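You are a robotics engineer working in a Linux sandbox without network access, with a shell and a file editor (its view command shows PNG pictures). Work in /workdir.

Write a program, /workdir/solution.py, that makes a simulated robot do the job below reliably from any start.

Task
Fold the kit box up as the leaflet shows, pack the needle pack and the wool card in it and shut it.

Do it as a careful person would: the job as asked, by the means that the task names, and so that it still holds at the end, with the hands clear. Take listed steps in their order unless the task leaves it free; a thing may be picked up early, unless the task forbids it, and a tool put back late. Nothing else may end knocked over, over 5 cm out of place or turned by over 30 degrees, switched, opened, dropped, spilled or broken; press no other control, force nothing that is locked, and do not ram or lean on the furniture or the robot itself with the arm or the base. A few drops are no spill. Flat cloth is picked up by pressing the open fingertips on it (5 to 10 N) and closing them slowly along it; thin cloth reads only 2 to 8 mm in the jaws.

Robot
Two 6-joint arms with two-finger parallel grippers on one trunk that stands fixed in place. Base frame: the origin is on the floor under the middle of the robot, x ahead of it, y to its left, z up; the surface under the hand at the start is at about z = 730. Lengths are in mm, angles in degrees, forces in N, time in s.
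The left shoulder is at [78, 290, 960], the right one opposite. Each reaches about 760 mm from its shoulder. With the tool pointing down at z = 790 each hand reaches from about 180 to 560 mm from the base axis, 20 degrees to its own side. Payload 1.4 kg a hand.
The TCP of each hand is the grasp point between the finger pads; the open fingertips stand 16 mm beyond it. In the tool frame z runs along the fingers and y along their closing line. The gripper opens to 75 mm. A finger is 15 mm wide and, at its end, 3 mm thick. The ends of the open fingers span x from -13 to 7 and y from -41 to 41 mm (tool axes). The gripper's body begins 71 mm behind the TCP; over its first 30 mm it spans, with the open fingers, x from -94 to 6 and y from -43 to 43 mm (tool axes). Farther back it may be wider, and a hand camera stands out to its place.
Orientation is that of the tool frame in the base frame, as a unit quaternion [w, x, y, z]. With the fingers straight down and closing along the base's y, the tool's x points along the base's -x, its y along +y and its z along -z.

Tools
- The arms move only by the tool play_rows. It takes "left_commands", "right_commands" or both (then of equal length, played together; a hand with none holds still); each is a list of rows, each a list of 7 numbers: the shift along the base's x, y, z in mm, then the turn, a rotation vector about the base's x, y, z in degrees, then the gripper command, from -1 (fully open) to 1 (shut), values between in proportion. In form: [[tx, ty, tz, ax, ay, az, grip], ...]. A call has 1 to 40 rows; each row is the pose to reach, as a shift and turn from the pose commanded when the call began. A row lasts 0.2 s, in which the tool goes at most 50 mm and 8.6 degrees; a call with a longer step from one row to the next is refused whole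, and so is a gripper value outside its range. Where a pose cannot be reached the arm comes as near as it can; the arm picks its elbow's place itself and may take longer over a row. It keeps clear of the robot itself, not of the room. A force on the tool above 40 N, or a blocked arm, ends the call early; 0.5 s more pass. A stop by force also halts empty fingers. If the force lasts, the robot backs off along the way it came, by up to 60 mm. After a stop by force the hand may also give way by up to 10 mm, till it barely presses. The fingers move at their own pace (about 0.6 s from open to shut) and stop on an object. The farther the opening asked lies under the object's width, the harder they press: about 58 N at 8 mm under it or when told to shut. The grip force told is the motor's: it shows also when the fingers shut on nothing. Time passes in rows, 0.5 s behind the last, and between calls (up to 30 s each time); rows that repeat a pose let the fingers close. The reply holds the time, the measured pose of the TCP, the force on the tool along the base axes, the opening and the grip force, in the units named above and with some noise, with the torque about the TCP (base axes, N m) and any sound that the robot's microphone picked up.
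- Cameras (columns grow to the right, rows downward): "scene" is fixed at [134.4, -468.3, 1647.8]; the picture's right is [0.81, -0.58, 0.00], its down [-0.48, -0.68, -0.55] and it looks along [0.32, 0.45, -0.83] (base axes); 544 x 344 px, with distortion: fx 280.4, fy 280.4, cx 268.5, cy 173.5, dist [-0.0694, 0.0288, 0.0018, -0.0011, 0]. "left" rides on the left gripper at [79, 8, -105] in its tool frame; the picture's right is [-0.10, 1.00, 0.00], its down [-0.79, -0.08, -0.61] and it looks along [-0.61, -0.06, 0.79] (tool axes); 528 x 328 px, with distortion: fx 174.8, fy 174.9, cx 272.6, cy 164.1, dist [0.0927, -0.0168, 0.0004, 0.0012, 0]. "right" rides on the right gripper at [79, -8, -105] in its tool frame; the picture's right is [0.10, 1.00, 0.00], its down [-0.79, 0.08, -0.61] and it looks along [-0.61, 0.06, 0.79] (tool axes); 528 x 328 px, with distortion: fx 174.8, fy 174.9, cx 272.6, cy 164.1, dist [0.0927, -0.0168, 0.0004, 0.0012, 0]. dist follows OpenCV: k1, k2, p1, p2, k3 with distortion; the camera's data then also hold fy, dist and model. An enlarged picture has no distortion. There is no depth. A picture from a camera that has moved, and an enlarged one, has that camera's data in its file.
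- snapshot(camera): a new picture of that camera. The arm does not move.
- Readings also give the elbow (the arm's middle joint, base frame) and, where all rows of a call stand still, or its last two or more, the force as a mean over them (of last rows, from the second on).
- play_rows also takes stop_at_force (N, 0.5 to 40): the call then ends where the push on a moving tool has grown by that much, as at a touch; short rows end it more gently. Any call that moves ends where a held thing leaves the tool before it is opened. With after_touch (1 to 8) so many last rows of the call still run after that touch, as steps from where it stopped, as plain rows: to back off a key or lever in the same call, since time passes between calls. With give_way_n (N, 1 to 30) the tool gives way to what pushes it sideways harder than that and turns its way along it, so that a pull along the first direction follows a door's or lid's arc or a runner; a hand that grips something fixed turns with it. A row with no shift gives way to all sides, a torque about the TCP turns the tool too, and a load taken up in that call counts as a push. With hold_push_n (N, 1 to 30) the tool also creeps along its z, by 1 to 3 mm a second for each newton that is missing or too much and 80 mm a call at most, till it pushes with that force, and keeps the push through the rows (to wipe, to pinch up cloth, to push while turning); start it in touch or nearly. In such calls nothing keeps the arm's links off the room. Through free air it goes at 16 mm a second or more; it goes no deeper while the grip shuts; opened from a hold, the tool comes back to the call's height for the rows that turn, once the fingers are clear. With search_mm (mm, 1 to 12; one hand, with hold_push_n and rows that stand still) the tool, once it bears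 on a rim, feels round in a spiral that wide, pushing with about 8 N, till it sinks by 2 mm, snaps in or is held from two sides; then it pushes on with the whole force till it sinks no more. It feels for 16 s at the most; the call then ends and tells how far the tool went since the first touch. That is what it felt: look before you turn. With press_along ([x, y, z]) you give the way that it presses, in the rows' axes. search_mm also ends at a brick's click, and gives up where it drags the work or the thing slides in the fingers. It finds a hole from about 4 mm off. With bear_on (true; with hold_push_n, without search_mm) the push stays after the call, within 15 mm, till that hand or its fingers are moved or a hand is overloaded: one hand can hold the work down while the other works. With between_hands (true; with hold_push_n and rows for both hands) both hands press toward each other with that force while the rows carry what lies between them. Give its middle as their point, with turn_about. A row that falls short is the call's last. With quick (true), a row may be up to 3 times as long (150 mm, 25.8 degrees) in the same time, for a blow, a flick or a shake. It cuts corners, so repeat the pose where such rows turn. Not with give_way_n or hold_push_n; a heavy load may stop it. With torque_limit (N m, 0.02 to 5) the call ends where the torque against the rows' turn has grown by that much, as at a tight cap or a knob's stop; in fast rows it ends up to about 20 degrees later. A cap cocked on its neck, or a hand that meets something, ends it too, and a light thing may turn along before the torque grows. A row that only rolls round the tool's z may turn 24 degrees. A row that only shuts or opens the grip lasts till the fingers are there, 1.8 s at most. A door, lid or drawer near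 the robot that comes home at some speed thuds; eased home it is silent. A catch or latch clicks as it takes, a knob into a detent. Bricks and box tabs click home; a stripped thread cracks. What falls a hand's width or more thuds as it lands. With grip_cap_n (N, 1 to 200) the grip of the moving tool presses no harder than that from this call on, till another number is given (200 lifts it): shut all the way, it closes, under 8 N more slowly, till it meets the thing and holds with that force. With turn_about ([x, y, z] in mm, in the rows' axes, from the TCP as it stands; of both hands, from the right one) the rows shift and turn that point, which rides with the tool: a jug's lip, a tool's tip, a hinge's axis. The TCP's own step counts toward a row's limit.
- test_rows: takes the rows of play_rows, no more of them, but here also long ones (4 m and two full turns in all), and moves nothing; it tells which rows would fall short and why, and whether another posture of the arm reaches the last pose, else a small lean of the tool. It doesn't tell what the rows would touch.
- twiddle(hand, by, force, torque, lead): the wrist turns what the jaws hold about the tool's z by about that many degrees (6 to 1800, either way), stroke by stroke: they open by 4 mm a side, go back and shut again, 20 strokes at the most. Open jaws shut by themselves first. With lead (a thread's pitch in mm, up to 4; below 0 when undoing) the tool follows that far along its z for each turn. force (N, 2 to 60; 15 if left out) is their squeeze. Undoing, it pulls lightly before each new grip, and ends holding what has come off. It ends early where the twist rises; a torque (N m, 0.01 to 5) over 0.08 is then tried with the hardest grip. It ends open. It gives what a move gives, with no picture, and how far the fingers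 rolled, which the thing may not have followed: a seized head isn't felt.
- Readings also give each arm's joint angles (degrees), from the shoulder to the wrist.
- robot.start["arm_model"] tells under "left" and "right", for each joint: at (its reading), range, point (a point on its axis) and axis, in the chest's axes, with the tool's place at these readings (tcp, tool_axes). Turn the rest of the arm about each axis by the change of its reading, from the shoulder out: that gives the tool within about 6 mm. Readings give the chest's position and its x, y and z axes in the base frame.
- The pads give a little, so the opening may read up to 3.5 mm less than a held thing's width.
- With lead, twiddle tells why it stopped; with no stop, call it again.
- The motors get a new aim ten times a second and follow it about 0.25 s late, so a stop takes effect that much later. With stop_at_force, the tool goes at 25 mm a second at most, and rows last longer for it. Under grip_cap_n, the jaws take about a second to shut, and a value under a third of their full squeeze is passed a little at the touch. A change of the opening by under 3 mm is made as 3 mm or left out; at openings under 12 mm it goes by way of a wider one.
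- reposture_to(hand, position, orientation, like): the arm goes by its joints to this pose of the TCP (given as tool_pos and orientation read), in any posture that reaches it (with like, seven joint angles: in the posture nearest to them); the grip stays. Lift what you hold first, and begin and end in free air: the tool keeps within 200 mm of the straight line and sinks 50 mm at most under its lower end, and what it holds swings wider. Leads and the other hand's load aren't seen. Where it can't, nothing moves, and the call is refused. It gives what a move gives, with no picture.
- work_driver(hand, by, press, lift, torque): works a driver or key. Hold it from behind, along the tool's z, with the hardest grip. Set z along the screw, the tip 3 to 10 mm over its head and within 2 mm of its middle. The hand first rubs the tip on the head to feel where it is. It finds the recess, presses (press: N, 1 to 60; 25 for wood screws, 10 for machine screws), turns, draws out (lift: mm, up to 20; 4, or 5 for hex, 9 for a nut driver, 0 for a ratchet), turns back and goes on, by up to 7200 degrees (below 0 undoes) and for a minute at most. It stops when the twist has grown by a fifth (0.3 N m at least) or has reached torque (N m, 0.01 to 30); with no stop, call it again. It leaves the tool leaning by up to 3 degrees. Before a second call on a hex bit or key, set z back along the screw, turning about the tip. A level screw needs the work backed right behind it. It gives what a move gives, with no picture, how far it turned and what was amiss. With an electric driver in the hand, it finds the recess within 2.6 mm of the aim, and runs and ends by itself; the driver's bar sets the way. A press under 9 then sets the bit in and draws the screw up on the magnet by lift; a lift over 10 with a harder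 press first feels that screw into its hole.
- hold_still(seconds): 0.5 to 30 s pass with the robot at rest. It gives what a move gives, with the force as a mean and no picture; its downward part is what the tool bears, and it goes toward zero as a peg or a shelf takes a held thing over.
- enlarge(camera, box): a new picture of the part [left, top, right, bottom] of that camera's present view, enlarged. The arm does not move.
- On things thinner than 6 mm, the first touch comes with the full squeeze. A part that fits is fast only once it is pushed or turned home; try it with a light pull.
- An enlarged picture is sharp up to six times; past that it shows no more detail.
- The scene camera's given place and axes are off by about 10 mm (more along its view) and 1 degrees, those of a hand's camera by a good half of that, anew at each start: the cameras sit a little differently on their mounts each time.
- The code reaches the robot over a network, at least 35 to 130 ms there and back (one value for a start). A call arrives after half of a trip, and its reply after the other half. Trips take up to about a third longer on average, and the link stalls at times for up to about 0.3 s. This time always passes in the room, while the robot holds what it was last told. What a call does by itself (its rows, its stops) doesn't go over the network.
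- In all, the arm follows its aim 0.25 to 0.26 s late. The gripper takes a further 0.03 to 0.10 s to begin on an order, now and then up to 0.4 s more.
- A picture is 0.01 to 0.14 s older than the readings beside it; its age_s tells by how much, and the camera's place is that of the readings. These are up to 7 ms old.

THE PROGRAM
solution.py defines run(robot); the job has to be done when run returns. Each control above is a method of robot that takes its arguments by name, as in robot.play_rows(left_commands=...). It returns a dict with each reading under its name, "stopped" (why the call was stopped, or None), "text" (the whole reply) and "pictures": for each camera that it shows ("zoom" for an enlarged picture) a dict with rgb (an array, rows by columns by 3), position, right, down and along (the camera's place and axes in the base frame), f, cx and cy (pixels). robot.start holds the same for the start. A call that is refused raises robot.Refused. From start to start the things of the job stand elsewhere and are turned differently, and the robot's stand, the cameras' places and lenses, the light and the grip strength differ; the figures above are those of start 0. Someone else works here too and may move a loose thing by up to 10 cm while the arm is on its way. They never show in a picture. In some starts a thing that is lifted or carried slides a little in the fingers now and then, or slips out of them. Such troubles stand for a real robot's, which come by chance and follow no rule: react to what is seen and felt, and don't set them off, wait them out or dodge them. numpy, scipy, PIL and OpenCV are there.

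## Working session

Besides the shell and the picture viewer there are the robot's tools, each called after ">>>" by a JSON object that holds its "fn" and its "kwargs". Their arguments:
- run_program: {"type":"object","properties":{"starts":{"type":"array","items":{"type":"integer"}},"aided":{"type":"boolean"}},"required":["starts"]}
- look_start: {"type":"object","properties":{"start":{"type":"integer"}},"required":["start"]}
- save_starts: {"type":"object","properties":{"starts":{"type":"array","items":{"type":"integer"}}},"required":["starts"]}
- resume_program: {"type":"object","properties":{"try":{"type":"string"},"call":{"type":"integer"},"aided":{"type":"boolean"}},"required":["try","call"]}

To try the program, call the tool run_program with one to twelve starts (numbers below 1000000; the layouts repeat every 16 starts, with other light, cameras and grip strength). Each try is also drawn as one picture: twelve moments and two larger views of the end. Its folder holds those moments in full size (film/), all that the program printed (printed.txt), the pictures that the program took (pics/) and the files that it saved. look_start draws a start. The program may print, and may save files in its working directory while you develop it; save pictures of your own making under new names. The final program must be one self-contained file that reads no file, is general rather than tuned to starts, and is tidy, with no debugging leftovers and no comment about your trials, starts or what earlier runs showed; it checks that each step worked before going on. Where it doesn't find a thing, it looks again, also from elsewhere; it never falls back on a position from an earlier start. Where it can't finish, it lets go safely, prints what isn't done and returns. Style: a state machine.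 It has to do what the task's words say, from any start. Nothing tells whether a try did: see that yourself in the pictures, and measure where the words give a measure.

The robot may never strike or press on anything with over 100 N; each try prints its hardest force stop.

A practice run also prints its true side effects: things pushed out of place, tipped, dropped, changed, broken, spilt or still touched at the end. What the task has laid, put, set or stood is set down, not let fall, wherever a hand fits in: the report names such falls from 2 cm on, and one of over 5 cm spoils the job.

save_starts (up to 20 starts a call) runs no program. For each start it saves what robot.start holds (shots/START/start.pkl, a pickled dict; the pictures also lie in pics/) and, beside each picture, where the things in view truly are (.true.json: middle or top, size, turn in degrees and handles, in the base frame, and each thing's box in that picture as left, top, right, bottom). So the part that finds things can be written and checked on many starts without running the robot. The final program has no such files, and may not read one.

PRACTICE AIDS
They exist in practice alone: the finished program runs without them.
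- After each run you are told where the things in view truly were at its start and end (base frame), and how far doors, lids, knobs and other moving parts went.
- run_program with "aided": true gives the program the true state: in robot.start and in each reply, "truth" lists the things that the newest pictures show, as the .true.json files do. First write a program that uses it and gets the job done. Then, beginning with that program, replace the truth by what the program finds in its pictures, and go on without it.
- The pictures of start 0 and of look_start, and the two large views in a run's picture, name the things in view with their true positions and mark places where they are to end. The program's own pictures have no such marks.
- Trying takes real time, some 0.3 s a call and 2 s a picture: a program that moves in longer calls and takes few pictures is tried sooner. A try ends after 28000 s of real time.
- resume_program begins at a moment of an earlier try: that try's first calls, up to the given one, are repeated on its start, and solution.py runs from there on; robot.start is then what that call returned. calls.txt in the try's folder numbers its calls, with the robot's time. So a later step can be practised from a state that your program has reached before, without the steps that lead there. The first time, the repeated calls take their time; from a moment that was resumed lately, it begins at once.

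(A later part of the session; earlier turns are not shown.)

```bash
cd /workdir && cat src/g_job.py
```

```text
# ---------------------------------------------------------------- the job

LOOKOUTS = [(300, 180), (330, 430), (420, 120), (450, 350)]   # x, and y toward the hand's own side
SLOTS = {"needle pack": 36, "wool card": -19}                  # from the floor's middle toward the back wall

# state: what it achieves, how often it may run, and the creases that it works on
STATES = {
    "find_blank": ("finding the blank", 4, []),
    "calibrate": ("calibrating the arms on the blank", 4, []),
    "find_things": ("finding the needle pack and the wool card", 3, []),
    "make_room": ("making room for the blank", 8, []),
    "sides": ("folding the sides up", 24, ["left side", "right side"]),
    "ears": ("folding the ears in", 10, [name for name in CREASES if name.endswith("ear")]),
    "front_wall": ("folding the front wall up", 14, ["front wall", "inner wall"]),
    "wall_top": ("folding the wall top over", 5, ["front wall", "inner wall"]),
    "inner_wall": ("locking the inner wall", 8, ["front wall", "inner wall"]),
    "lid_creases": ("folding the wings and the flap of the lid", 32, ["left lid wing", "right lid wing", "lid flap"]),
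    "back_wall": ("folding the back wall up", 10, ["back wall", "lid"]),
    "pack": ("packing the box", 10, ["back wall"]),
    "shut": ("shutting the lid", 7, ["back wall", "lid"]),
}


def footprint(name, patch):
    """Discs (x, y, radius) that cover a thing."""
    length, width = THINGS[name][:2]
    return vec(*[(*(patch.place + t * length * heading(patch.heading))[:2], width / 2)
                 for t in np.linspace(-0.4, 0.4, 5)])


def takings(name, patch):
    """The poses that take a thing across its width, each with a mark for how upright it is."""
    width = THINGS[name][1]
    for flip, lean, roll in product((0, 180), (0, 10, 20, 30), (0, -8, 8, -16, 16)):
        side, raised = heading(patch.heading + flip), 4 + 6 * sind(lean) + 0.6 * width * abs(sind(roll))
        yield (-0.25 * lean - abs(roll), side,
               Aim(patch.place + raised * Z, turn(side * roll) @ leaning(side, lean), min(width + 24, OPEN)))


class Job(Folder):
    """The state machine. A state does one step, measures the result, and names the state to go on with."""

    def __init__(self, robot):
        super().__init__(robot)
        self.state, self.visits, self.shaken = "find_blank", Counter(), False
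        self.calibration, self.survey = None, []
        self.loose, self.packed = {}, set()

    def run(self):
        while self.state and self.visits[self.state] < STATES[self.state][1]:
            self.visits[self.state] += 1
            try:
                if self.shaken:
                    self.look_again()
                self.state, self.shaken = getattr(self, self.state)(), False
            except (Trouble, self.robot.Refused) as trouble:
                print(f"While {STATES[self.state][0]}: {trouble}.")
                self.shaken = True
                self.stand_clear()
        self.stand_clear()
        if self.state:
            print("Not done:", ", ".join(STATES[state][0] for state in list(STATES)[list(STATES).index(self.state):]))
        else:
            print("The box is folded, packed and shut.")

    def look_again(self):
        """Measure the creases that the present state works on."""
        creases = STATES[self.state][2]
        if self.state == "shut":
            self.look(self.front_hand, creases, guesses=(SHUT, GAPING))
        elif creases:
            self.look(self.front_hand if "front wall" in creases else self.lid_hand, creases)

    def stand_clear(self):
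        """Let go of the card, and take both hands out of the way."""
        for hand in HANDS:
            arm = self.arms[hand]
            try:
                if self.box and clearance(hand, Aim(*arm.pose(), arm.width, np.zeros(3)), self.box.cloud) < 10:
                    arm.rest()
                    self.let_go(hand, min(arm.width + 15, OPEN), 50)
                self.park(hand)
            except (Trouble, self.robot.Refused) as trouble:
                print(f"While standing clear: {trouble}.")

    def angle(self, name):
        return self.box.angles[name]

    def survey_picture(self, hand, aim):
        self.travel(hand, aim)
        self.survey.append(self.picture(hand))
        return self.survey[-1]

    def measure_table(self, views):
        self.table_edge, self.far_limit = find_table_edge(views, self.box), self.box.cloud[:, 0].max() + 25

    def find_blank(self):
        self.box, views = None, []
        for x, y in LOOKOUTS:
            for hand, sign in zip(HANDS, (1, -1)):
                views.append(self.survey_picture(hand, Aim(vec(x, sign * y, 970), leaning(-X, 10), OPEN)))
            self.calibration = Calibration(self.arms, find_blank(views))
            if sum(self.calibration.add(view) for view in views):
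                self.calibration.solve()
                self.box = self.calibration.box
                self.measure_table(views)
                return "calibrate"
        raise Trouble("the blank is not in sight")

    def calibration_poses(self, hand, count):
        """Poses that show much of the blank and differ as much as they can in their joint angles."""
        aims = [aim for along, distance in product((-90, 50, 190), (250, 330))
                for aim in self.viewpoints(hand, self.box.place(0, along), distance)]
        aims = [aim for aim, (_, shown) in zip(aims, self.foresee(hand, Fit([], self.box), aims)) if shown > 170]
        if len(aims) < count:
            raise Trouble("the blank cannot be seen from enough sides")
        joints = vec(*[self.arms[hand].joints(aim)[0] for aim in aims])
        joints /= joints.std(0)
        chosen = [np.argmin(np.linalg.norm(joints - joints.mean(0), axis=1))]
        while len(chosen) < count:
            chosen.append(np.argmax(cdist(joints, joints[chosen]).min(1)))
        return [aims[i] for i in chosen[:1] + sorted(chosen[1:], key=lambda i: joints[i, 5])]

    def calibrate(self):
        calibration, views = self.calibration, []
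        for hand in HANDS:
            self.park(other(hand))
            for index, aim in enumerate(self.calibration_poses(hand, 9)):
                views.append(self.survey_picture(hand, aim))
                if calibration.add(views[-1]) and index < 2:
                    calibration.solve()
            calibration.apexes[hand] = views[-1], find_apexes(views[-9:])
        misses = calibration.solve()
        self.box = calibration.box
        good = Counter(view.arm.hand for (view, _, _), miss in zip(calibration.sightings, misses) if miss < 4)
        if min(good[hand] for hand in HANDS) < max(6, 0.4 * len(misses) - 1):
            return "find_blank"
        self.measure_table(views)
        return "find_things"

    def find_things(self):
        for name in THINGS:
            patches = [patch for view in self.survey for patch in view.find(name) if patch.whole or patch.cut]
            patches.sort(key=lambda patch: (not patch.whole, -patch.area))
            self.locate(name, [patch.place for patch in patches[:3]])
        self.look(self.lid_hand)
        return "make_room"

    def overlook(self, spot):
        """A picture of a spot on the table, from as nearly above it as a hand gets."""
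        hand = "left" if spot[1] > 0 else "right"
        aims = self.viewpoints(hand, spot, 260) or self.viewpoints(hand, spot * (0.8, 0.9, 1), 330)
        self.travel(hand, best([(-(aim.R @ GAZE)[2], aim) for aim in aims], "look at the table"))
        return self.picture(hand)

    def locate(self, name, hints):
        """Find a loose thing: first at the places hinted at, then all along the table."""
        for spot in [*hints, *[vec(x, y, TABLE) for x in (450, 560, 330) for y in (250, -250, 450, -450, 50)]]:
            for _ in range(3):
                patches = [patch for patch in self.overlook(spot).find(name) if patch.whole or patch.cut]
                if not patches:
                    break
                patch = max(patches, key=lambda patch: (patch.whole, patch.area))
                if patch.whole:
                    self.loose[name] = patch
                    return patch
                spot = patch.place
        raise Trouble(f"the {name} is not in sight")

    def space(self, at, discs=None):
        """How far the card would be from the loose things, or from other discs, if the box lay elsewhere."""
        if discs is None:
            discs = np.vstack([footprint(name, patch) for name, patch in self.loose.items()])
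        card = (self.box.rim[0] - self.box.place(0, 0)) @ turn(Z * (self.box.yaw - at.yaw)) + (at.x, at.y, 0)
        return np.min(cdist(discs[:, :2], card[:, :2]) - discs[:, 2:])

    def take_up(self, hand, name, pick):
        """Grip a thing. False if the jaws do not hold it."""
        _, width, height, _ = THINGS[name]
        self.park(other(hand))
        self.approach(hand, pick.but((height + 12) * Z))
        self.move(hand, pick, stride=12)
        self.settle(hand, within=1.5)
        return height - 6 < self.grip(hand, 0, cap=22) < width + 6

    def set_free(self, hand, name):
        arm = self.arms[hand]
        self.move(hand, arm.aim.but(width=min(max(arm.width, THINGS[name][1]) + 9, OPEN)))
        self.lift(hand, 60)

    def plan_shove(self, name, lane):
        """The hand, the grip and the shortest shift over bare table that get a thing out of the blank's lane."""
        patch, cells = self.loose[name], GRID[..., :2].reshape(-1, 2)
        discs = footprint(name, patch)
        bare = from_above(self.survey, "table") > 0.5 + 0.2 * from_above(self.survey, "open")
        taken = cells[~bare.ravel() & (cdist(cells, discs[:, :2]).min(1) > discs[0, 2] + 55)]
        hand, farthest = "left" if patch.place[1] > 0 else "right", max(self.far_limit - 30 - max(discs[:, 0]), 0)
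        for shift in sorted((vec(*step, 0) for step in product(range(-240, 241, 20), repeat=2)), key=np.linalg.norm):
            if (self.space(lane, discs + shift) > 42 and shift[0] <= farthest
                    and min(cdist(discs[:, :2] + t * shift[:2], taken).min() for t in (0.5, 1)) > discs[0, 2] + 25):
                options = [(mark, (hand, pick, shift)) for mark, _, pick in takings(name, patch)
                           if self.arms[hand].room([pick.but(way + up * Z) for way in (0, shift) for up in (0, 60)]) > 6]
                if options:
                    return best(options, f"shift the {name}")

    def make_room(self):
        sign = np.sign(self.box.back[1])
        lane = Box(np.clip(self.table_edge + 105, 385, 412), -15 * sign, 90 - 87 * sign)
        for name, patch in self.loose.items():
            plan = self.space(lane, footprint(name, patch)) < 27 and self.plan_shove(name, lane)
            if plan and self.visits["make_room"] < 6:
                hand, pick, shift = plan
                if self.take_up(hand, name, pick):
                    self.move(hand, pick.but(shift, width=0), stride=12)
                self.set_free(hand, name)
                self.locate(name, [patch.place + shift, patch.place])
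                return "make_room"
        return "sides"

    def arrange(self, *shifts, x=405, least=None):
        """Slide the box to where the hands work best, as far as the table and the loose things allow.

        That is at x, and by one of the shifts from the middle toward the lid's side; the farther from those, the
        nearer to the robot, down to the least x. True if the box was moved.
        """
        box, sign, options = self.box, np.sign(self.box.back[1]), []
        x, least = min(x, self.far_limit - 140), least or np.clip(self.table_edge + 105, 375, 412)
        for y, nearer, turned in product(range(-200, 201, 10), (0, 20, 40), (0, -7, 7, -14, 14)):
            off = min(abs(y - sign * shift) for shift in shifts)
            goal = Box(max(least, x - off / 2 - nearer), y, 90 - 87 * sign + turned, box.angles)
            cost = off + 1.5 * nearer + 8 * abs(turned) + 0.2 * abs(y - box.y) + 6 * max(0, 35 - self.space(goal))
            options.append((cost, goal))
        for _, goal in sorted(options, key=lambda option: option[0]):
            offs = vec(goal.x - box.x, goal.y - box.y, wrapped(goal.yaw - box.yaw))
            if np.all(abs(offs) < vec(18, 40, 6) / (1 + self.shaken)):
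                return False
            if min(self.space(box.toward(goal, t)) for t in np.linspace(0, 1, 9)) > min(12, self.space(box) - 1):
                self.slide(goal)
                self.look(self.lid_hand)
                return True
        return False

    def arrange_for(self, name, *shifts):
        """Slide the box to where a flap on its far side is in reach, or one on its near side lies on the table."""
        if (self.box.middle(name) - self.box.place(0, 0)) @ self.box.away > 0:
            return self.arrange(*shifts, x=390, least=max(self.table_edge + 55, 340))
        x = np.clip(self.table_edge + 160, 400, 475)
        return self.arrange(*shifts, x=x, least=x)

    def sides(self):
        low = [name for name in self.box.pair("side") if self.angle(name) < 85]
        if not low:
            return "ears"
        name = low[0]
        if self.arrange_for(name, 120, -120):
            pass
        elif self.angle(name) < 45:
            self.look(self.stroke(name, HANDS, [along * self.box.back for along in (-25, 0, 25)], 130), [name])
        else:
            hand = self.sweep_side(name, 25 if self.angle(name) > 75 else 23)
            self.look(hand, [name], [ear for ear in CREASES if PANELS[ear][0] == name])
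        return "sides"

    def fold_ears(self, hand, names, holding_places):
        peaks = {name: 157 + 7 * (self.angle(name) > 60) for name in names}
        ways = [self.ear_way(hand, name, peaks[name]) for name in names]
        self.travel(hand, self.above(hand, ways[0][0]))
        self.hold(other(hand), holding_places, sum(ways, []), 10)
        for name in names:
            self.fold_ear(hand, name, peaks[name])
        self.lift(other(hand), 40)
        self.look(hand, names, self.box.pair("side"))

    def ears(self):
        for hand, end, shift, holding in ((self.lid_hand, "back", 50, -140), (self.front_hand, "front", -50, 190)):
            names = [name for name in self.box.pair(f"{end} ear") if self.angle(name) < 85]
            if names:
                if not self.arrange(shift):
                    self.fold_ears(hand, names, [self.box.place(0, holding, CARD)])
                return "ears"
        return "sides" if min(map(self.angle, self.box.pair("side"))) < 80 else "front_wall"

    def front_wall(self):
        hand = self.front_hand
        if self.angle("front wall") > 35:
            return "wall_top"
        if self.arrange(-50):
            pass
        elif self.angle("front wall") + self.angle("inner wall") > 21:
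            self.pull_front(hand)
            self.look(hand, ["front wall", "inner wall"])
        else:
            self.stroke("inner wall", [hand], [-20 * self.box.away], 160, widest=6)
            self.look(hand, ["inner wall"])
        return "front_wall"

    def wall_top(self):
        self.bend_wall_top(self.front_hand)
        self.look(self.front_hand, ["front wall", "inner wall"], ["wall top"])
        return "inner_wall" if self.angle("wall top") + self.angle("inner wall") > 42 else "wall_top"

    def inner_wall(self):
        hand = self.front_hand
        if self.angle("front wall") < 78:
            self.clicks = 0
            self.lock_front(hand)
            self.look(hand, ["front wall"])
        if self.angle("front wall") >= 78:
            self.press_wall_top(hand, (45, 0, -45)[self.visits["inner_wall"] % 3])
            self.look(hand, ["front wall"], [*self.box.pair("side"), *self.box.pair("back ear")])
        if self.angle("front wall") >= 78:
            return "lid_creases" if self.angle("front wall") > 83 and self.clicks >= 2 else "inner_wall"
        self.box = self.box.but({"wall top": 48, "inner wall": 55})
        self.look(hand, ["front wall", "inner wall"])
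        return "inner_wall" if self.angle("wall top") + self.angle("inner wall") > 55 else "wall_top"

    def lid_creases(self):
        hand, low = self.lid_hand, [name for name in self.box.pair("lid wing") if self.angle(name) < 86]
        if low:
            if not self.arrange_for(low[0], -50):
                self.look(self.stroke(low[0], [hand], [-10 * self.box.back], 167), low[:1])
        elif self.angle("lid flap") >= 62:
            return "back_wall"
        elif not self.arrange(-30):
            self.stroke("lid flap", [hand], [-15 * self.box.away], 128 + 6 * (self.angle("lid flap") > 54))
            self.look(hand, ["lid flap"])
        return "lid_creases"

    def back_wall(self):
        hand, ears = self.lid_hand, self.box.pair("back ear")
        if self.angle("back wall") > 33:
            return "pack"
        sprung, flat = [name for name in ears if self.angle(name) < 82], self.angle("back wall") < 5
        if flat and self.arrange(30 if sprung else -30):
            pass
        elif flat and sprung:
            self.fold_ears(hand, sprung, [self.box.place(0, -71, 55)])
        elif self.angle("back wall") < 8:
            self.lift_lid(hand)
            self.look(hand, ["back wall"], ["lid"])
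        else:
            self.sweep_lid(hand)
            self.look(hand, ["back wall"], ["lid"])
        return "back_wall"

    def plan_transfer(self, name, patch):
        """The hand, and its poses that take a thing and set it in its slot."""
        box, options = self.box, []
        shift = box.place(0, SLOTS[name], CARD) - patch.place
        for hand, (mark, side, pick) in product(HANDS, takings(name, patch)):
            put = pick.but(shift, R=turn(Z * (bearing(-box.away) - bearing(side))) @ pick.R, width=THINGS[name][1] + 8)
            room = self.arms[hand].room([pick, pick.but(40 * Z), put, put.but(75 * Z)])
            if room > 2:
                space = min(clearance(hand, aim, box.standing) for aim in (pick, put, put.but(75 * Z)))
                options.append((2 * min(room, 12) + 1.5 * min(space, 4) + mark, (hand, pick, put)))
        return best(options, f"put the {name} in")

    def transfer(self, name):
        """Put a thing in its slot. Gives the hand."""
        hand, pick, put = self.plan_transfer(name, self.locate(name, [self.loose[name].place]))
        height = THINGS[name][2]
        if self.take_up(hand, name, pick):
            self.carrying = [vec(*pick.R.T @ (vec(x, y, TABLE + 12) - pick.tcp), radius)
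                             for x, y, radius in footprint(name, self.loose[name])]
            try:
                self.approach(hand, self.above(hand, put.but(width=0)), within=1.5)
                self.move(hand, put.but(10 * Z, width=0), put.but(-2 * Z, width=0), stride=12)
            except Trouble:
                if self.arms[hand].width > height - 6:
                    self.travel(hand, pick.but(width=0))
            self.carrying = []
        self.set_free(hand, name)
        return hand

    def lies_inside(self, name):
        """Whether a thing lies on the floor of the box, clear of where the wings and the flap of the lid go."""
        box, (length, width) = self.box, THINGS[name][:2]
        for patch in self.overlook(box.place(0, SLOTS[name])).find(name, TABLE + CARD):
            corners = vec(*product((-length / 2, length / 2), (-width / 2, width / 2), [0]))
            corners = corners @ turn(Z * patch.heading).T + patch.place - box.place(0, 0)
            if np.all(abs(corners @ box.away) < 84) and np.all(abs(corners @ box.back - 8) < 73):
                return True
        return False

    def pack(self):
        for name in SLOTS:
            if name not in self.packed:
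                self.look(self.transfer(name))
                if self.lies_inside(name):
                    self.packed.add(name)
                return "pack"
        return "shut"

    def shut(self):
        gape = 180 - self.angle("back wall") - self.angle("lid")
        if self.angle("back wall") > 82 and gape < 2 + self.visits["shut"]:
            return None
        if gape < 20:
            self.press_lid(self.lid_hand)
        else:
            self.shut_lid(self.lid_hand)
        self.look_again()
        return "shut"


def run(robot):
    Job(robot).run()
```

```bash
cd /workdir && cat src/e_move.py src/b_arm.py
```

```text
# ---------------------------------------------------------------- getting about and looking

GAZE = vec(-sind(18), 0, cosd(18))   # the middle of what the fingers leave free of the picture


def fingertip(R, toward, width, tilt=0):
    """The tool point at the end of the pad of the finger that lies toward a direction; if tilted, its low corner."""
    return vec(6 * np.sign(tilt), np.sign(R[:, 1] @ toward) * width / 2, 16)


def leaning(camera_side, lean, toward=None):
    """The tool pointing down, with its wrist leant toward a direction (by default the camera's side)."""
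    toward = camera_side if toward is None else toward
    return turn(np.cross(Z, toward) * lean) @ tool_axes(-Z, camera_side)


def clearance(hand, aim, points):
    balls = bulk(hand, aim)[:-5]
    return np.min(cdist(balls[:, :3], points) - balls[:, 3:], initial=100)


def best(options, what):
    """The choice with the highest score among (score, choice) pairs."""
    if not options:
        raise Trouble(f"no way was found to {what}")
    return max(options, key=lambda option: option[0])[1]


class Mover(Body):
    """Free moves round the box, and pictures that keep its model true."""

    def __init__(self, robot):
        super().__init__(robot)
        self.box = None
        self.table_edge, self.far_limit = 0.0, np.inf
        self.framing = {}

    def balls(self, hand):
        return bulk(hand, self.arms[hand].aim)

    def holding(self, hand):
        return self.arms[hand].aim.force.any()

    def above(self, hand, aim, margin=20):
        """The aim, lifted till the hand and its load pass over the box and over low things."""
        load = [(*(aim.tcp + aim.R @ ball[:3]), ball[3]) for ball in self.carrying]
        balls = np.vstack([bulk(hand, aim)[:-5], *load])
        lift = np.max(TABLE + (0 if load else 45) + balls[:, 3] - balls[:, 2])
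        if self.box:
            cloud = self.box.cloud
            reach = (balls[:, 3:] + margin) ** 2 - cdist(balls[:, :2], cloud[:, :2], "sqeuclidean")
            lift = max(lift, np.max(np.where(reach > 0, cloud[:, 2] + np.sqrt(abs(reach)) - balls[:, 2:3], 0)))
        return aim.but(max(lift, 0) * Z)

    def route(self, hand, aim):
        """Up, across by the joints, and down to an aim. The arm draws in where it gets no higher as it is."""
        arm, options = self.arms[hand], []
        start, end = (arm.reachable(self.above(hand, a.about(TIP).but(force=(0, 0, 0))))
                      for a in (arm.aim.but(width=max(arm.aim.width, aim.width)), aim))
        q0, q1 = arm.joints(start)[0], arm.joints(end)[0]
        count = int(max(abs(q1 - q0).max() / 7, np.linalg.norm(end.place - start.place) / 30)) + 2
        for bow in (0, 50, 100, 150):
            across = [arm.aim_at(q, start.width) for q in np.linspace(q0, q1, count)]
            across = [a.but(bow * min(1, 2.5 * t, 2.5 - 2.5 * t) * unit((arm_foot(hand) - a.place) * (1, 1, 0)))
                      for a, t in zip(across, np.linspace(0, 1, count))]
            heights = np.maximum([self.above(hand, a).place[2] for a in across], min(start.place[2], end.place[2]))
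            heights = np.minimum(np.maximum.accumulate(heights), np.maximum.accumulate(heights[::-1])[::-1])
            way = [arm.reachable(a.but((heights[max(i - 1, 0):i + 2].max() - a.place[2]) * Z))
                   for i, a in enumerate(across)]
            lack = sum(self.above(hand, a, 14).place[2] - a.place[2] for a in way)
            options.append((-lack - bow / 20, [a.but(width=aim.width) for a in way]))
            if lack < 3:
                break
        return [start.but(width=arm.aim.width), *best(options, "get across"), end, aim]

    def travel(self, hand, aim, yielding=False):
        """Go to an aim through free air. The other hand makes way first, unless it holds the box."""
        arm = self.arms[hand]
        if arm.unsure:
            self.lift(hand, 30)
            arm.regain()
        way = self.route(hand, aim)
        if not yielding and not self.holding(other(hand)):
            if min(gap(bulk(hand, step), self.balls(other(hand))) for step in way) < 25:
                self.park(other(hand))
        arm.trim[:] = 0
        self.move(hand, *way, aim, stride=40, swing=7.5)
        if arm.unsure:
            arm.regain()
            self.move(hand, aim)

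    def park(self, hand):
        place = arm_foot(hand) * (1, 1.6, 1) + 190 * X
        aim = Aim(place - 15 * Z, leaning(unit(arm_foot(hand) - place), 0), OPEN)
        if np.linalg.norm(self.arms[hand].place() - aim.place) > 30:
            self.travel(hand, aim, yielding=True)

    def approach(self, hand, aim, within=2.0):
        self.travel(hand, aim)
        self.settle(hand, within=within)

    def lift(self, hand, by=40):
        arm = self.arms[hand]
        eased = arm.aim.but(force=(0, 0, 0))
        self.move(hand, eased, arm.reachable(eased.but(by * Z)))

    def let_go(self, hand, width=30, by=45):
        """Open the jaws and draw them back along the fingers."""
        arm = self.arms[hand]
        self.move(hand, arm.aim.but(force=(0, 0, 0), width=width))
        self.move(hand, arm.reachable(arm.aim.but(-by * arm.aim.R[:, 2])))

    def picture(self, hand, table_edge=-np.inf):
        picture = self.robot.snapshot(camera=hand)["pictures"][hand]
        view = View(self.arms[hand], picture, self.balls(other(hand)), table_edge)
        if self.arms[hand].width > OPEN - 3:
            self.framing[hand] = view
        return view

    def viewpoints(self, hand, target, distance):
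        """The free poses from which a hand's camera faces a target."""
        arm, home, aims = self.arms[hand], bearing(arm_foot(hand) - target), []
        holder = self.balls(other(hand)) if self.holding(other(hand)) else None
        for side, lean, roll in product(range(-105, 106, 35), (-15, 5, 25, 42), (-28, 0, 28)):
            R = turn(heading(home + side) * roll) @ leaning(heading(home + side), lean)
            aim = Aim(target, R, OPEN, HAND_CAMERA + distance * GAZE).about(TIP)
            if arm.room([aim]) > 4:
                aim = self.above(hand, aim, 30)
                balls = bulk(hand, aim)
                if (arm.room([aim]) > 4 and trunk_gap(hand, balls) > 20
                        and np.max(balls[:-5, 0] + balls[:-5, 3]) < self.far_limit
                        and (holder is None or gap(balls, holder) > 35)):
                    aims.append(aim)
        return aims

    def foresee(self, hand, fit, aims):
        return fit.foresee([self.framing[hand].imagined(aim) for aim in aims], self.balls(other(hand)), self.table_edge)

    def look(self, hand, folded=(), touched=(), guesses=()):
        """Measure where the box lies, the creases that were just folded, and those that may have shifted a little.

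        Guesses are other sets of angles that may have come about. A crease that shows poorly keeps its expected
        angle, unless the pictures speak against it.
        """
        arm, views, tried = self.arms[hand], [], []
        creases = {**dict.fromkeys(touched, 6.0), **dict.fromkeys(folded, 25.0)}
        wanted = vec(1, 1, 0.4, *[1.2 if name in folded else 4 for name in creases])
        fit = Fit(views, self.box, creases)
        if not self.holding(other(hand)):
            self.park(other(hand))
        for _ in range(5):
            box = fit.box
            target = 0.3 * box.place(0, 0) + 0.7 * np.mean([box.middle(name) for name in folded or ["floor"]], axis=0)
            aims = self.viewpoints(hand, target, 240) or self.viewpoints(hand, target, 360)
            aims = [aim for aim in aims if all(abs(arm.joints(aim)[0] - q).max() > 12 for q in tried)] or aims
            options = [(-np.sum((doubt / wanted) ** 2) - 0.004 * abs(arm.joints(aim)[0] - arm.q).max(), aim)
                       for aim, (doubt, _) in zip(aims, self.foresee(hand, fit, aims))]
            self.travel(hand, best(options, "look at the box"))
            views.append(self.picture(hand, self.table_edge))
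            tried.append(arm.q)
            fit = Fit(views, self.box, creases).search().refine()
            for rival in (Fit(views, self.box, creases),
                          *[Fit(views, self.box.but(guess), creases).search() for guess in guesses]):
                if rival.refine().share > fit.share + 0.04 and rival.count > 0.9 * fit.count:
                    fit = rival
            if fit.share < 0.7:
                views = views[-1:]
                moved = Fit(views, self.box, place=(40, 40, 16)).search((1, 0.5, 0.25, 0.12)).box
                fit = Fit(views, moved, creases).search().refine()
            if fit.share >= 0.7 and fit.count > 40:
                doubts, expected = np.sqrt(np.diag(fit.covariance)), fit.prior.angles
                self.box = fit.box.but(expected)
                if len(views) > 2 or len(views) > bool(folded) and np.all(doubts < 2 * wanted):
                    self.box = fit.box.but({name: expected[name] for name, change, doubt
                                            in zip(creases, fit.values[3:], doubts[3:]) if abs(change) < 2 * doubt > 6})
                    return
        raise Trouble("the box does not show as it should")


# ---------------------------------------------------------------- motion

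TIP = vec(0, 0, 16)
OPEN = 75.0
LAG_ALLOWED, LAG_PER_NEWTON = 44.0, 4.0


class Aim:
    """A true pose for one point of the tool, an opening, and a force to exert with that point."""

    def __init__(self, place, R, width=None, point=TIP, force=(0, 0, 0)):
        self.place, self.R, self.width = np.asarray(place, float), R, width
        self.point, self.force = np.asarray(point, float), np.asarray(force, float)

    @property
    def tcp(self):
        return self.place - self.R @ self.point

    def but(self, shift=(0, 0, 0), **changes):
        new = Aim(**{**vars(self), **changes})
        new.place = new.place + shift
        return new

    def about(self, point):
        return self.but(place=self.tcp + self.R @ point, point=point)

    def steps_to(self, goal, stride, swing):
        start = self.about(goal.point)
        rotation = rotvec(goal.R @ start.R.T)
        count = int(np.ceil(max(np.linalg.norm(goal.place - start.place) / stride, np.linalg.norm(rotation) / swing,
                                np.linalg.norm(goal.force - start.force) / 5, 1e-6)))
        width = start.width if goal.width is None else goal.width
        return [Aim(start.place + (goal.place - start.place) * t, turn(rotation * t) @ start.R, width, goal.point,
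                    start.force + (goal.force - start.force) * t) for t in np.arange(1, count + 1) / count]


class Arm:
    """One arm: how its readings relate to the truth, and what it was last told."""

    def __init__(self, hand, reply):
        self.hand = hand
        self.errors = np.zeros(18)   # joint zeros, the foot's shift and turn, the camera's shift and turn
        self.command = read_pose(reply, hand)
        self.q = inverse(hand, *self.command)[0]
        self.play = 0.0
        self.drift = np.zeros(6)
        self.trim = np.zeros(6)
        self.unsure = False          # after a stop, the commanded pose is known only roughly
        self.read(reply)
        self.aim = Aim(*self.pose(), self.width, np.zeros(3))

    def read(self, reply):
        self.reading = read_pose(reply, self.hand)
        q = inverse(self.hand, *self.reading)[0]
        self.play = np.clip(self.play + (q[0] - self.q[0]) / BASE_PLAY, -1, 1)
        self.q, self.width = q, float(reply[self.hand + "_width"])

    def true_pose(self, q, play, errors):
        p, R, _ = forward(self.hand, q + errors[:6] - BASE_PLAY * play * np.eye(6)[0])
        foot, tilt = arm_foot(self.hand), turn(errors[9:12])
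        return foot + errors[6:9] + tilt @ (p - foot), tilt @ R

    def pose(self):
        return self.true_pose(self.q, self.play, self.errors)

    def place(self, point=TIP):
        p, R = self.pose()
        return p + R @ point

    def joints(self, aim):
        foot, tilt = arm_foot(self.hand), turn(self.errors[9:12])
        q, room = inverse(self.hand, foot + tilt.T @ (aim.tcp - foot - self.errors[6:9]), tilt.T @ aim.R)
        q = q - self.errors[:6]
        return q, min(room, joint_room(q))

    def room(self, aims):
        """How far these aims are from the limits of the joints and from the trunk, also as commanded."""
        least = np.inf
        for aim in aims:
            q, room = self.joints(aim)
            if room < 0:
                return room
            if aim.force.any():
                q = q + give(self.hand, q, aim.point, self.bearable(aim))
            least = min(least, room, joint_room(q), trunk_gap(self.hand, cover(*forward(self.hand, q), aim.width)))
        return least

    def aim_at(self, q, width):
        return Aim(*self.true_pose(q, 0, self.errors), width, np.zeros(3)).about(TIP)

    def reachable(self, aim):
        """The aim, or one near it that is within the limits of the joints and off the trunk."""
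        for _ in range(12):
            q, room = self.joints(aim)
            if room < 3:
                q[2] = max(q[2], FOREARM_BEND + 14)
                q = np.clip(q, JOINT_RANGE[:, 0] + 3, JOINT_RANGE[:, 1] - 3)
                aim = self.aim_at(q, aim.width)
            if trunk_gap(self.hand, cover(*forward(self.hand, q), aim.width)) > 16:
                break
            aim = aim.but(8 * X + 5 * Z)
        return aim

    def bearable(self, aim):
        """As much of an aim's force as the arm exerts before its lag makes it count as blocked."""
        q = self.joints(aim)[0]
        beyond = forward(self.hand, q + give(self.hand, q, aim.point, aim.force))[0] - forward(self.hand, q)[0]
        excess = np.linalg.norm(beyond) - LAG_PER_NEWTON * np.linalg.norm(aim.force)
        return aim.force * LAG_ALLOWED / max(LAG_ALLOWED, excess)

    def rest(self):
        """Take the measured pose as the aim."""
        self.aim = Aim(*self.pose(), self.aim.width, np.zeros(3))
        self.trim[:] = self.drift[:] = 0

    def regain(self):
        """In free air, tell the commanded pose from the reading."""
        self.command, self.unsure = forward(self.hand, self.q + FRICTION_LAG * self.drift)[:2], False

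    def path(self, aims, stride=30, swing=6):
        steps = [self.aim]
        for aim in aims:
            steps += steps[-1].steps_to(aim, stride, swing)
        return steps[1:]

    def order(self, aim):
        """The pose to command so that friction and the soft joints leave the tool at the aim."""
        q = self.joints(aim)[0]
        self.drift = np.clip(self.drift + (q - self.joints(self.aim)[0]) / 0.15, -1, 1)
        self.aim = aim
        lead = FRICTION_LAG * self.drift + self.trim
        lead[0] += BASE_PLAY * self.drift[0]
        if aim.force.any():
            lead += give(self.hand, q, aim.point, self.bearable(aim))
        return forward(self.hand, q + lead)[:2]

    def miss(self):
        p, R = self.pose()
        return self.aim.place - p - R @ self.aim.point, rotvec(self.aim.R @ R.T)

    def correct(self):
        lag = self.joints(self.aim)[0] - self.q
        lag[0] += BASE_PLAY * self.play
        off = abs(lag) > vec(0.07, 0.08, 0.1, 0.2, 0.2, 0.3)
        self.drift[off] = np.sign(lag[off])
        self.trim[off] = np.clip(self.trim + lag, -2.5, 2.5)[off]


class Body:
    """Both arms, moved along true poses."""

    def __init__(self, robot):
        self.robot = robot
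        self.arms = {hand: Arm(hand, robot.start) for hand in HANDS}
        self.carrying = []   # balls, in the tool frame, that cover what a hand carries
        self.clicks = 0

    def take(self, reply):
        self.clicks += sum(line.count("click") for line in reply["text"].splitlines() if line.startswith("heard"))
        for arm in self.arms.values():
            arm.read(reply)
        return reply

    def move(self, hand, *aims, **options):
        self.move_both({hand: aims}, **options)

    def move_both(self, aims, stride=30, swing=6, **options):
        paths = {hand: self.arms[hand].path(way, stride, swing) for hand, way in aims.items()}
        for hand, path in paths.items():
            if min(self.arms[hand].joints(aim)[1] for aim in path) < -2:
                raise Trouble(f"the {hand} hand cannot reach a pose that it needs")
        count = max(map(len, paths.values()))
        for first in range(0, count, 20):
            self.play({hand: [path[min(i, len(path) - 1)] for i in range(first, min(first + 20, count))]
                       for hand, path in paths.items()}, options)

    def play(self, paths, options):
        """One call of rows. Card that slips from between the jaws is no reason to stop."""
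        arms = [self.arms[hand] for hand in paths]
        poses, steps_done = [[arm.command for arm in arms]], []
        rows = {arm.hand + "_commands": [] for arm in arms}
        for index, aims in enumerate(zip(*paths.values())):
            goals = [arm.order(aim) for arm, aim in zip(arms, aims)]
            steps = [(p - p0, rotvec(R @ R0.T)) for (p0, R0), (p, R) in zip(poses[-1], goals)]
            parts = 1 + int(max(max(np.linalg.norm(d) / 48, np.linalg.norm(r) / 8.4) for d, r in steps))
            for t in np.arange(1, parts + 1) / parts:
                steps_done.append(index)
                for arm, (p0, R0), (d, r) in zip(arms, poses[-1], steps):
                    row = [*(p0 + d * t - arm.command[0]), *rotvec(turn(r * t) @ R0 @ arm.command[1].T),
                           np.clip(1 - 2 * arm.aim.width / OPEN, -1, 1)]
                    rows[arm.hand + "_commands"].append([float(v) for v in row])
            poses.append(goals)
        reply = self.take(self.robot.play_rows(**rows, **options))
        stopped, short = reply["stopped"], re.findall(r"short by ([\d.]+) mm", reply["text"])
        for arm, goal in zip(arms, poses[-1]):
            arm.command = goal
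            arm.unsure |= bool(short)
        if stopped:
            for arm in self.arms.values():
                arm.command, arm.unsure = arm.reading, True
            if "left the tool" in stopped and not self.carrying:
                row = re.search(r"row (\d+)", stopped)
                first = steps_done[min(int(row.group(1)), len(steps_done)) - 1] if row else -1
                rest = {hand: path[first:] for hand, path in paths.items()}
                count = len(rest[arms[0].hand])
                return self.play({hand: rest.get(hand, [arm.aim] * count) for hand, arm in self.arms.items()
                                  if hand in rest or arm.aim.force.any()}, options)
            for arm in self.arms.values():
                arm.rest()
            raise Trouble("the robot stopped a move")
        if max(map(float, short), default=0) > 20:
            raise Trouble("a move fell short")

    def settle(self, *hands, within=1.0):
        """Work off what the tool trails its aim by, in free air."""
        for _ in range(4):
            late = [self.arms[hand] for hand in hands
                    if any(np.linalg.norm(m) > within * k for m, k in zip(self.arms[hand].miss(), (1, 0.8)))]
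            if not late:
                return
            for arm in late:
                arm.correct()
            self.play({arm.hand: [arm.aim] for arm in late}, {})

    def grip(self, hand, width, cap=None):
        options = {} if cap is None else {"grip_cap_n": cap}
        self.move(hand, self.arms[hand].aim.but(width=width), **options)
        return self.arms[hand].width

    def wait(self, seconds):
        self.take(self.robot.hold_still(seconds=seconds))
```

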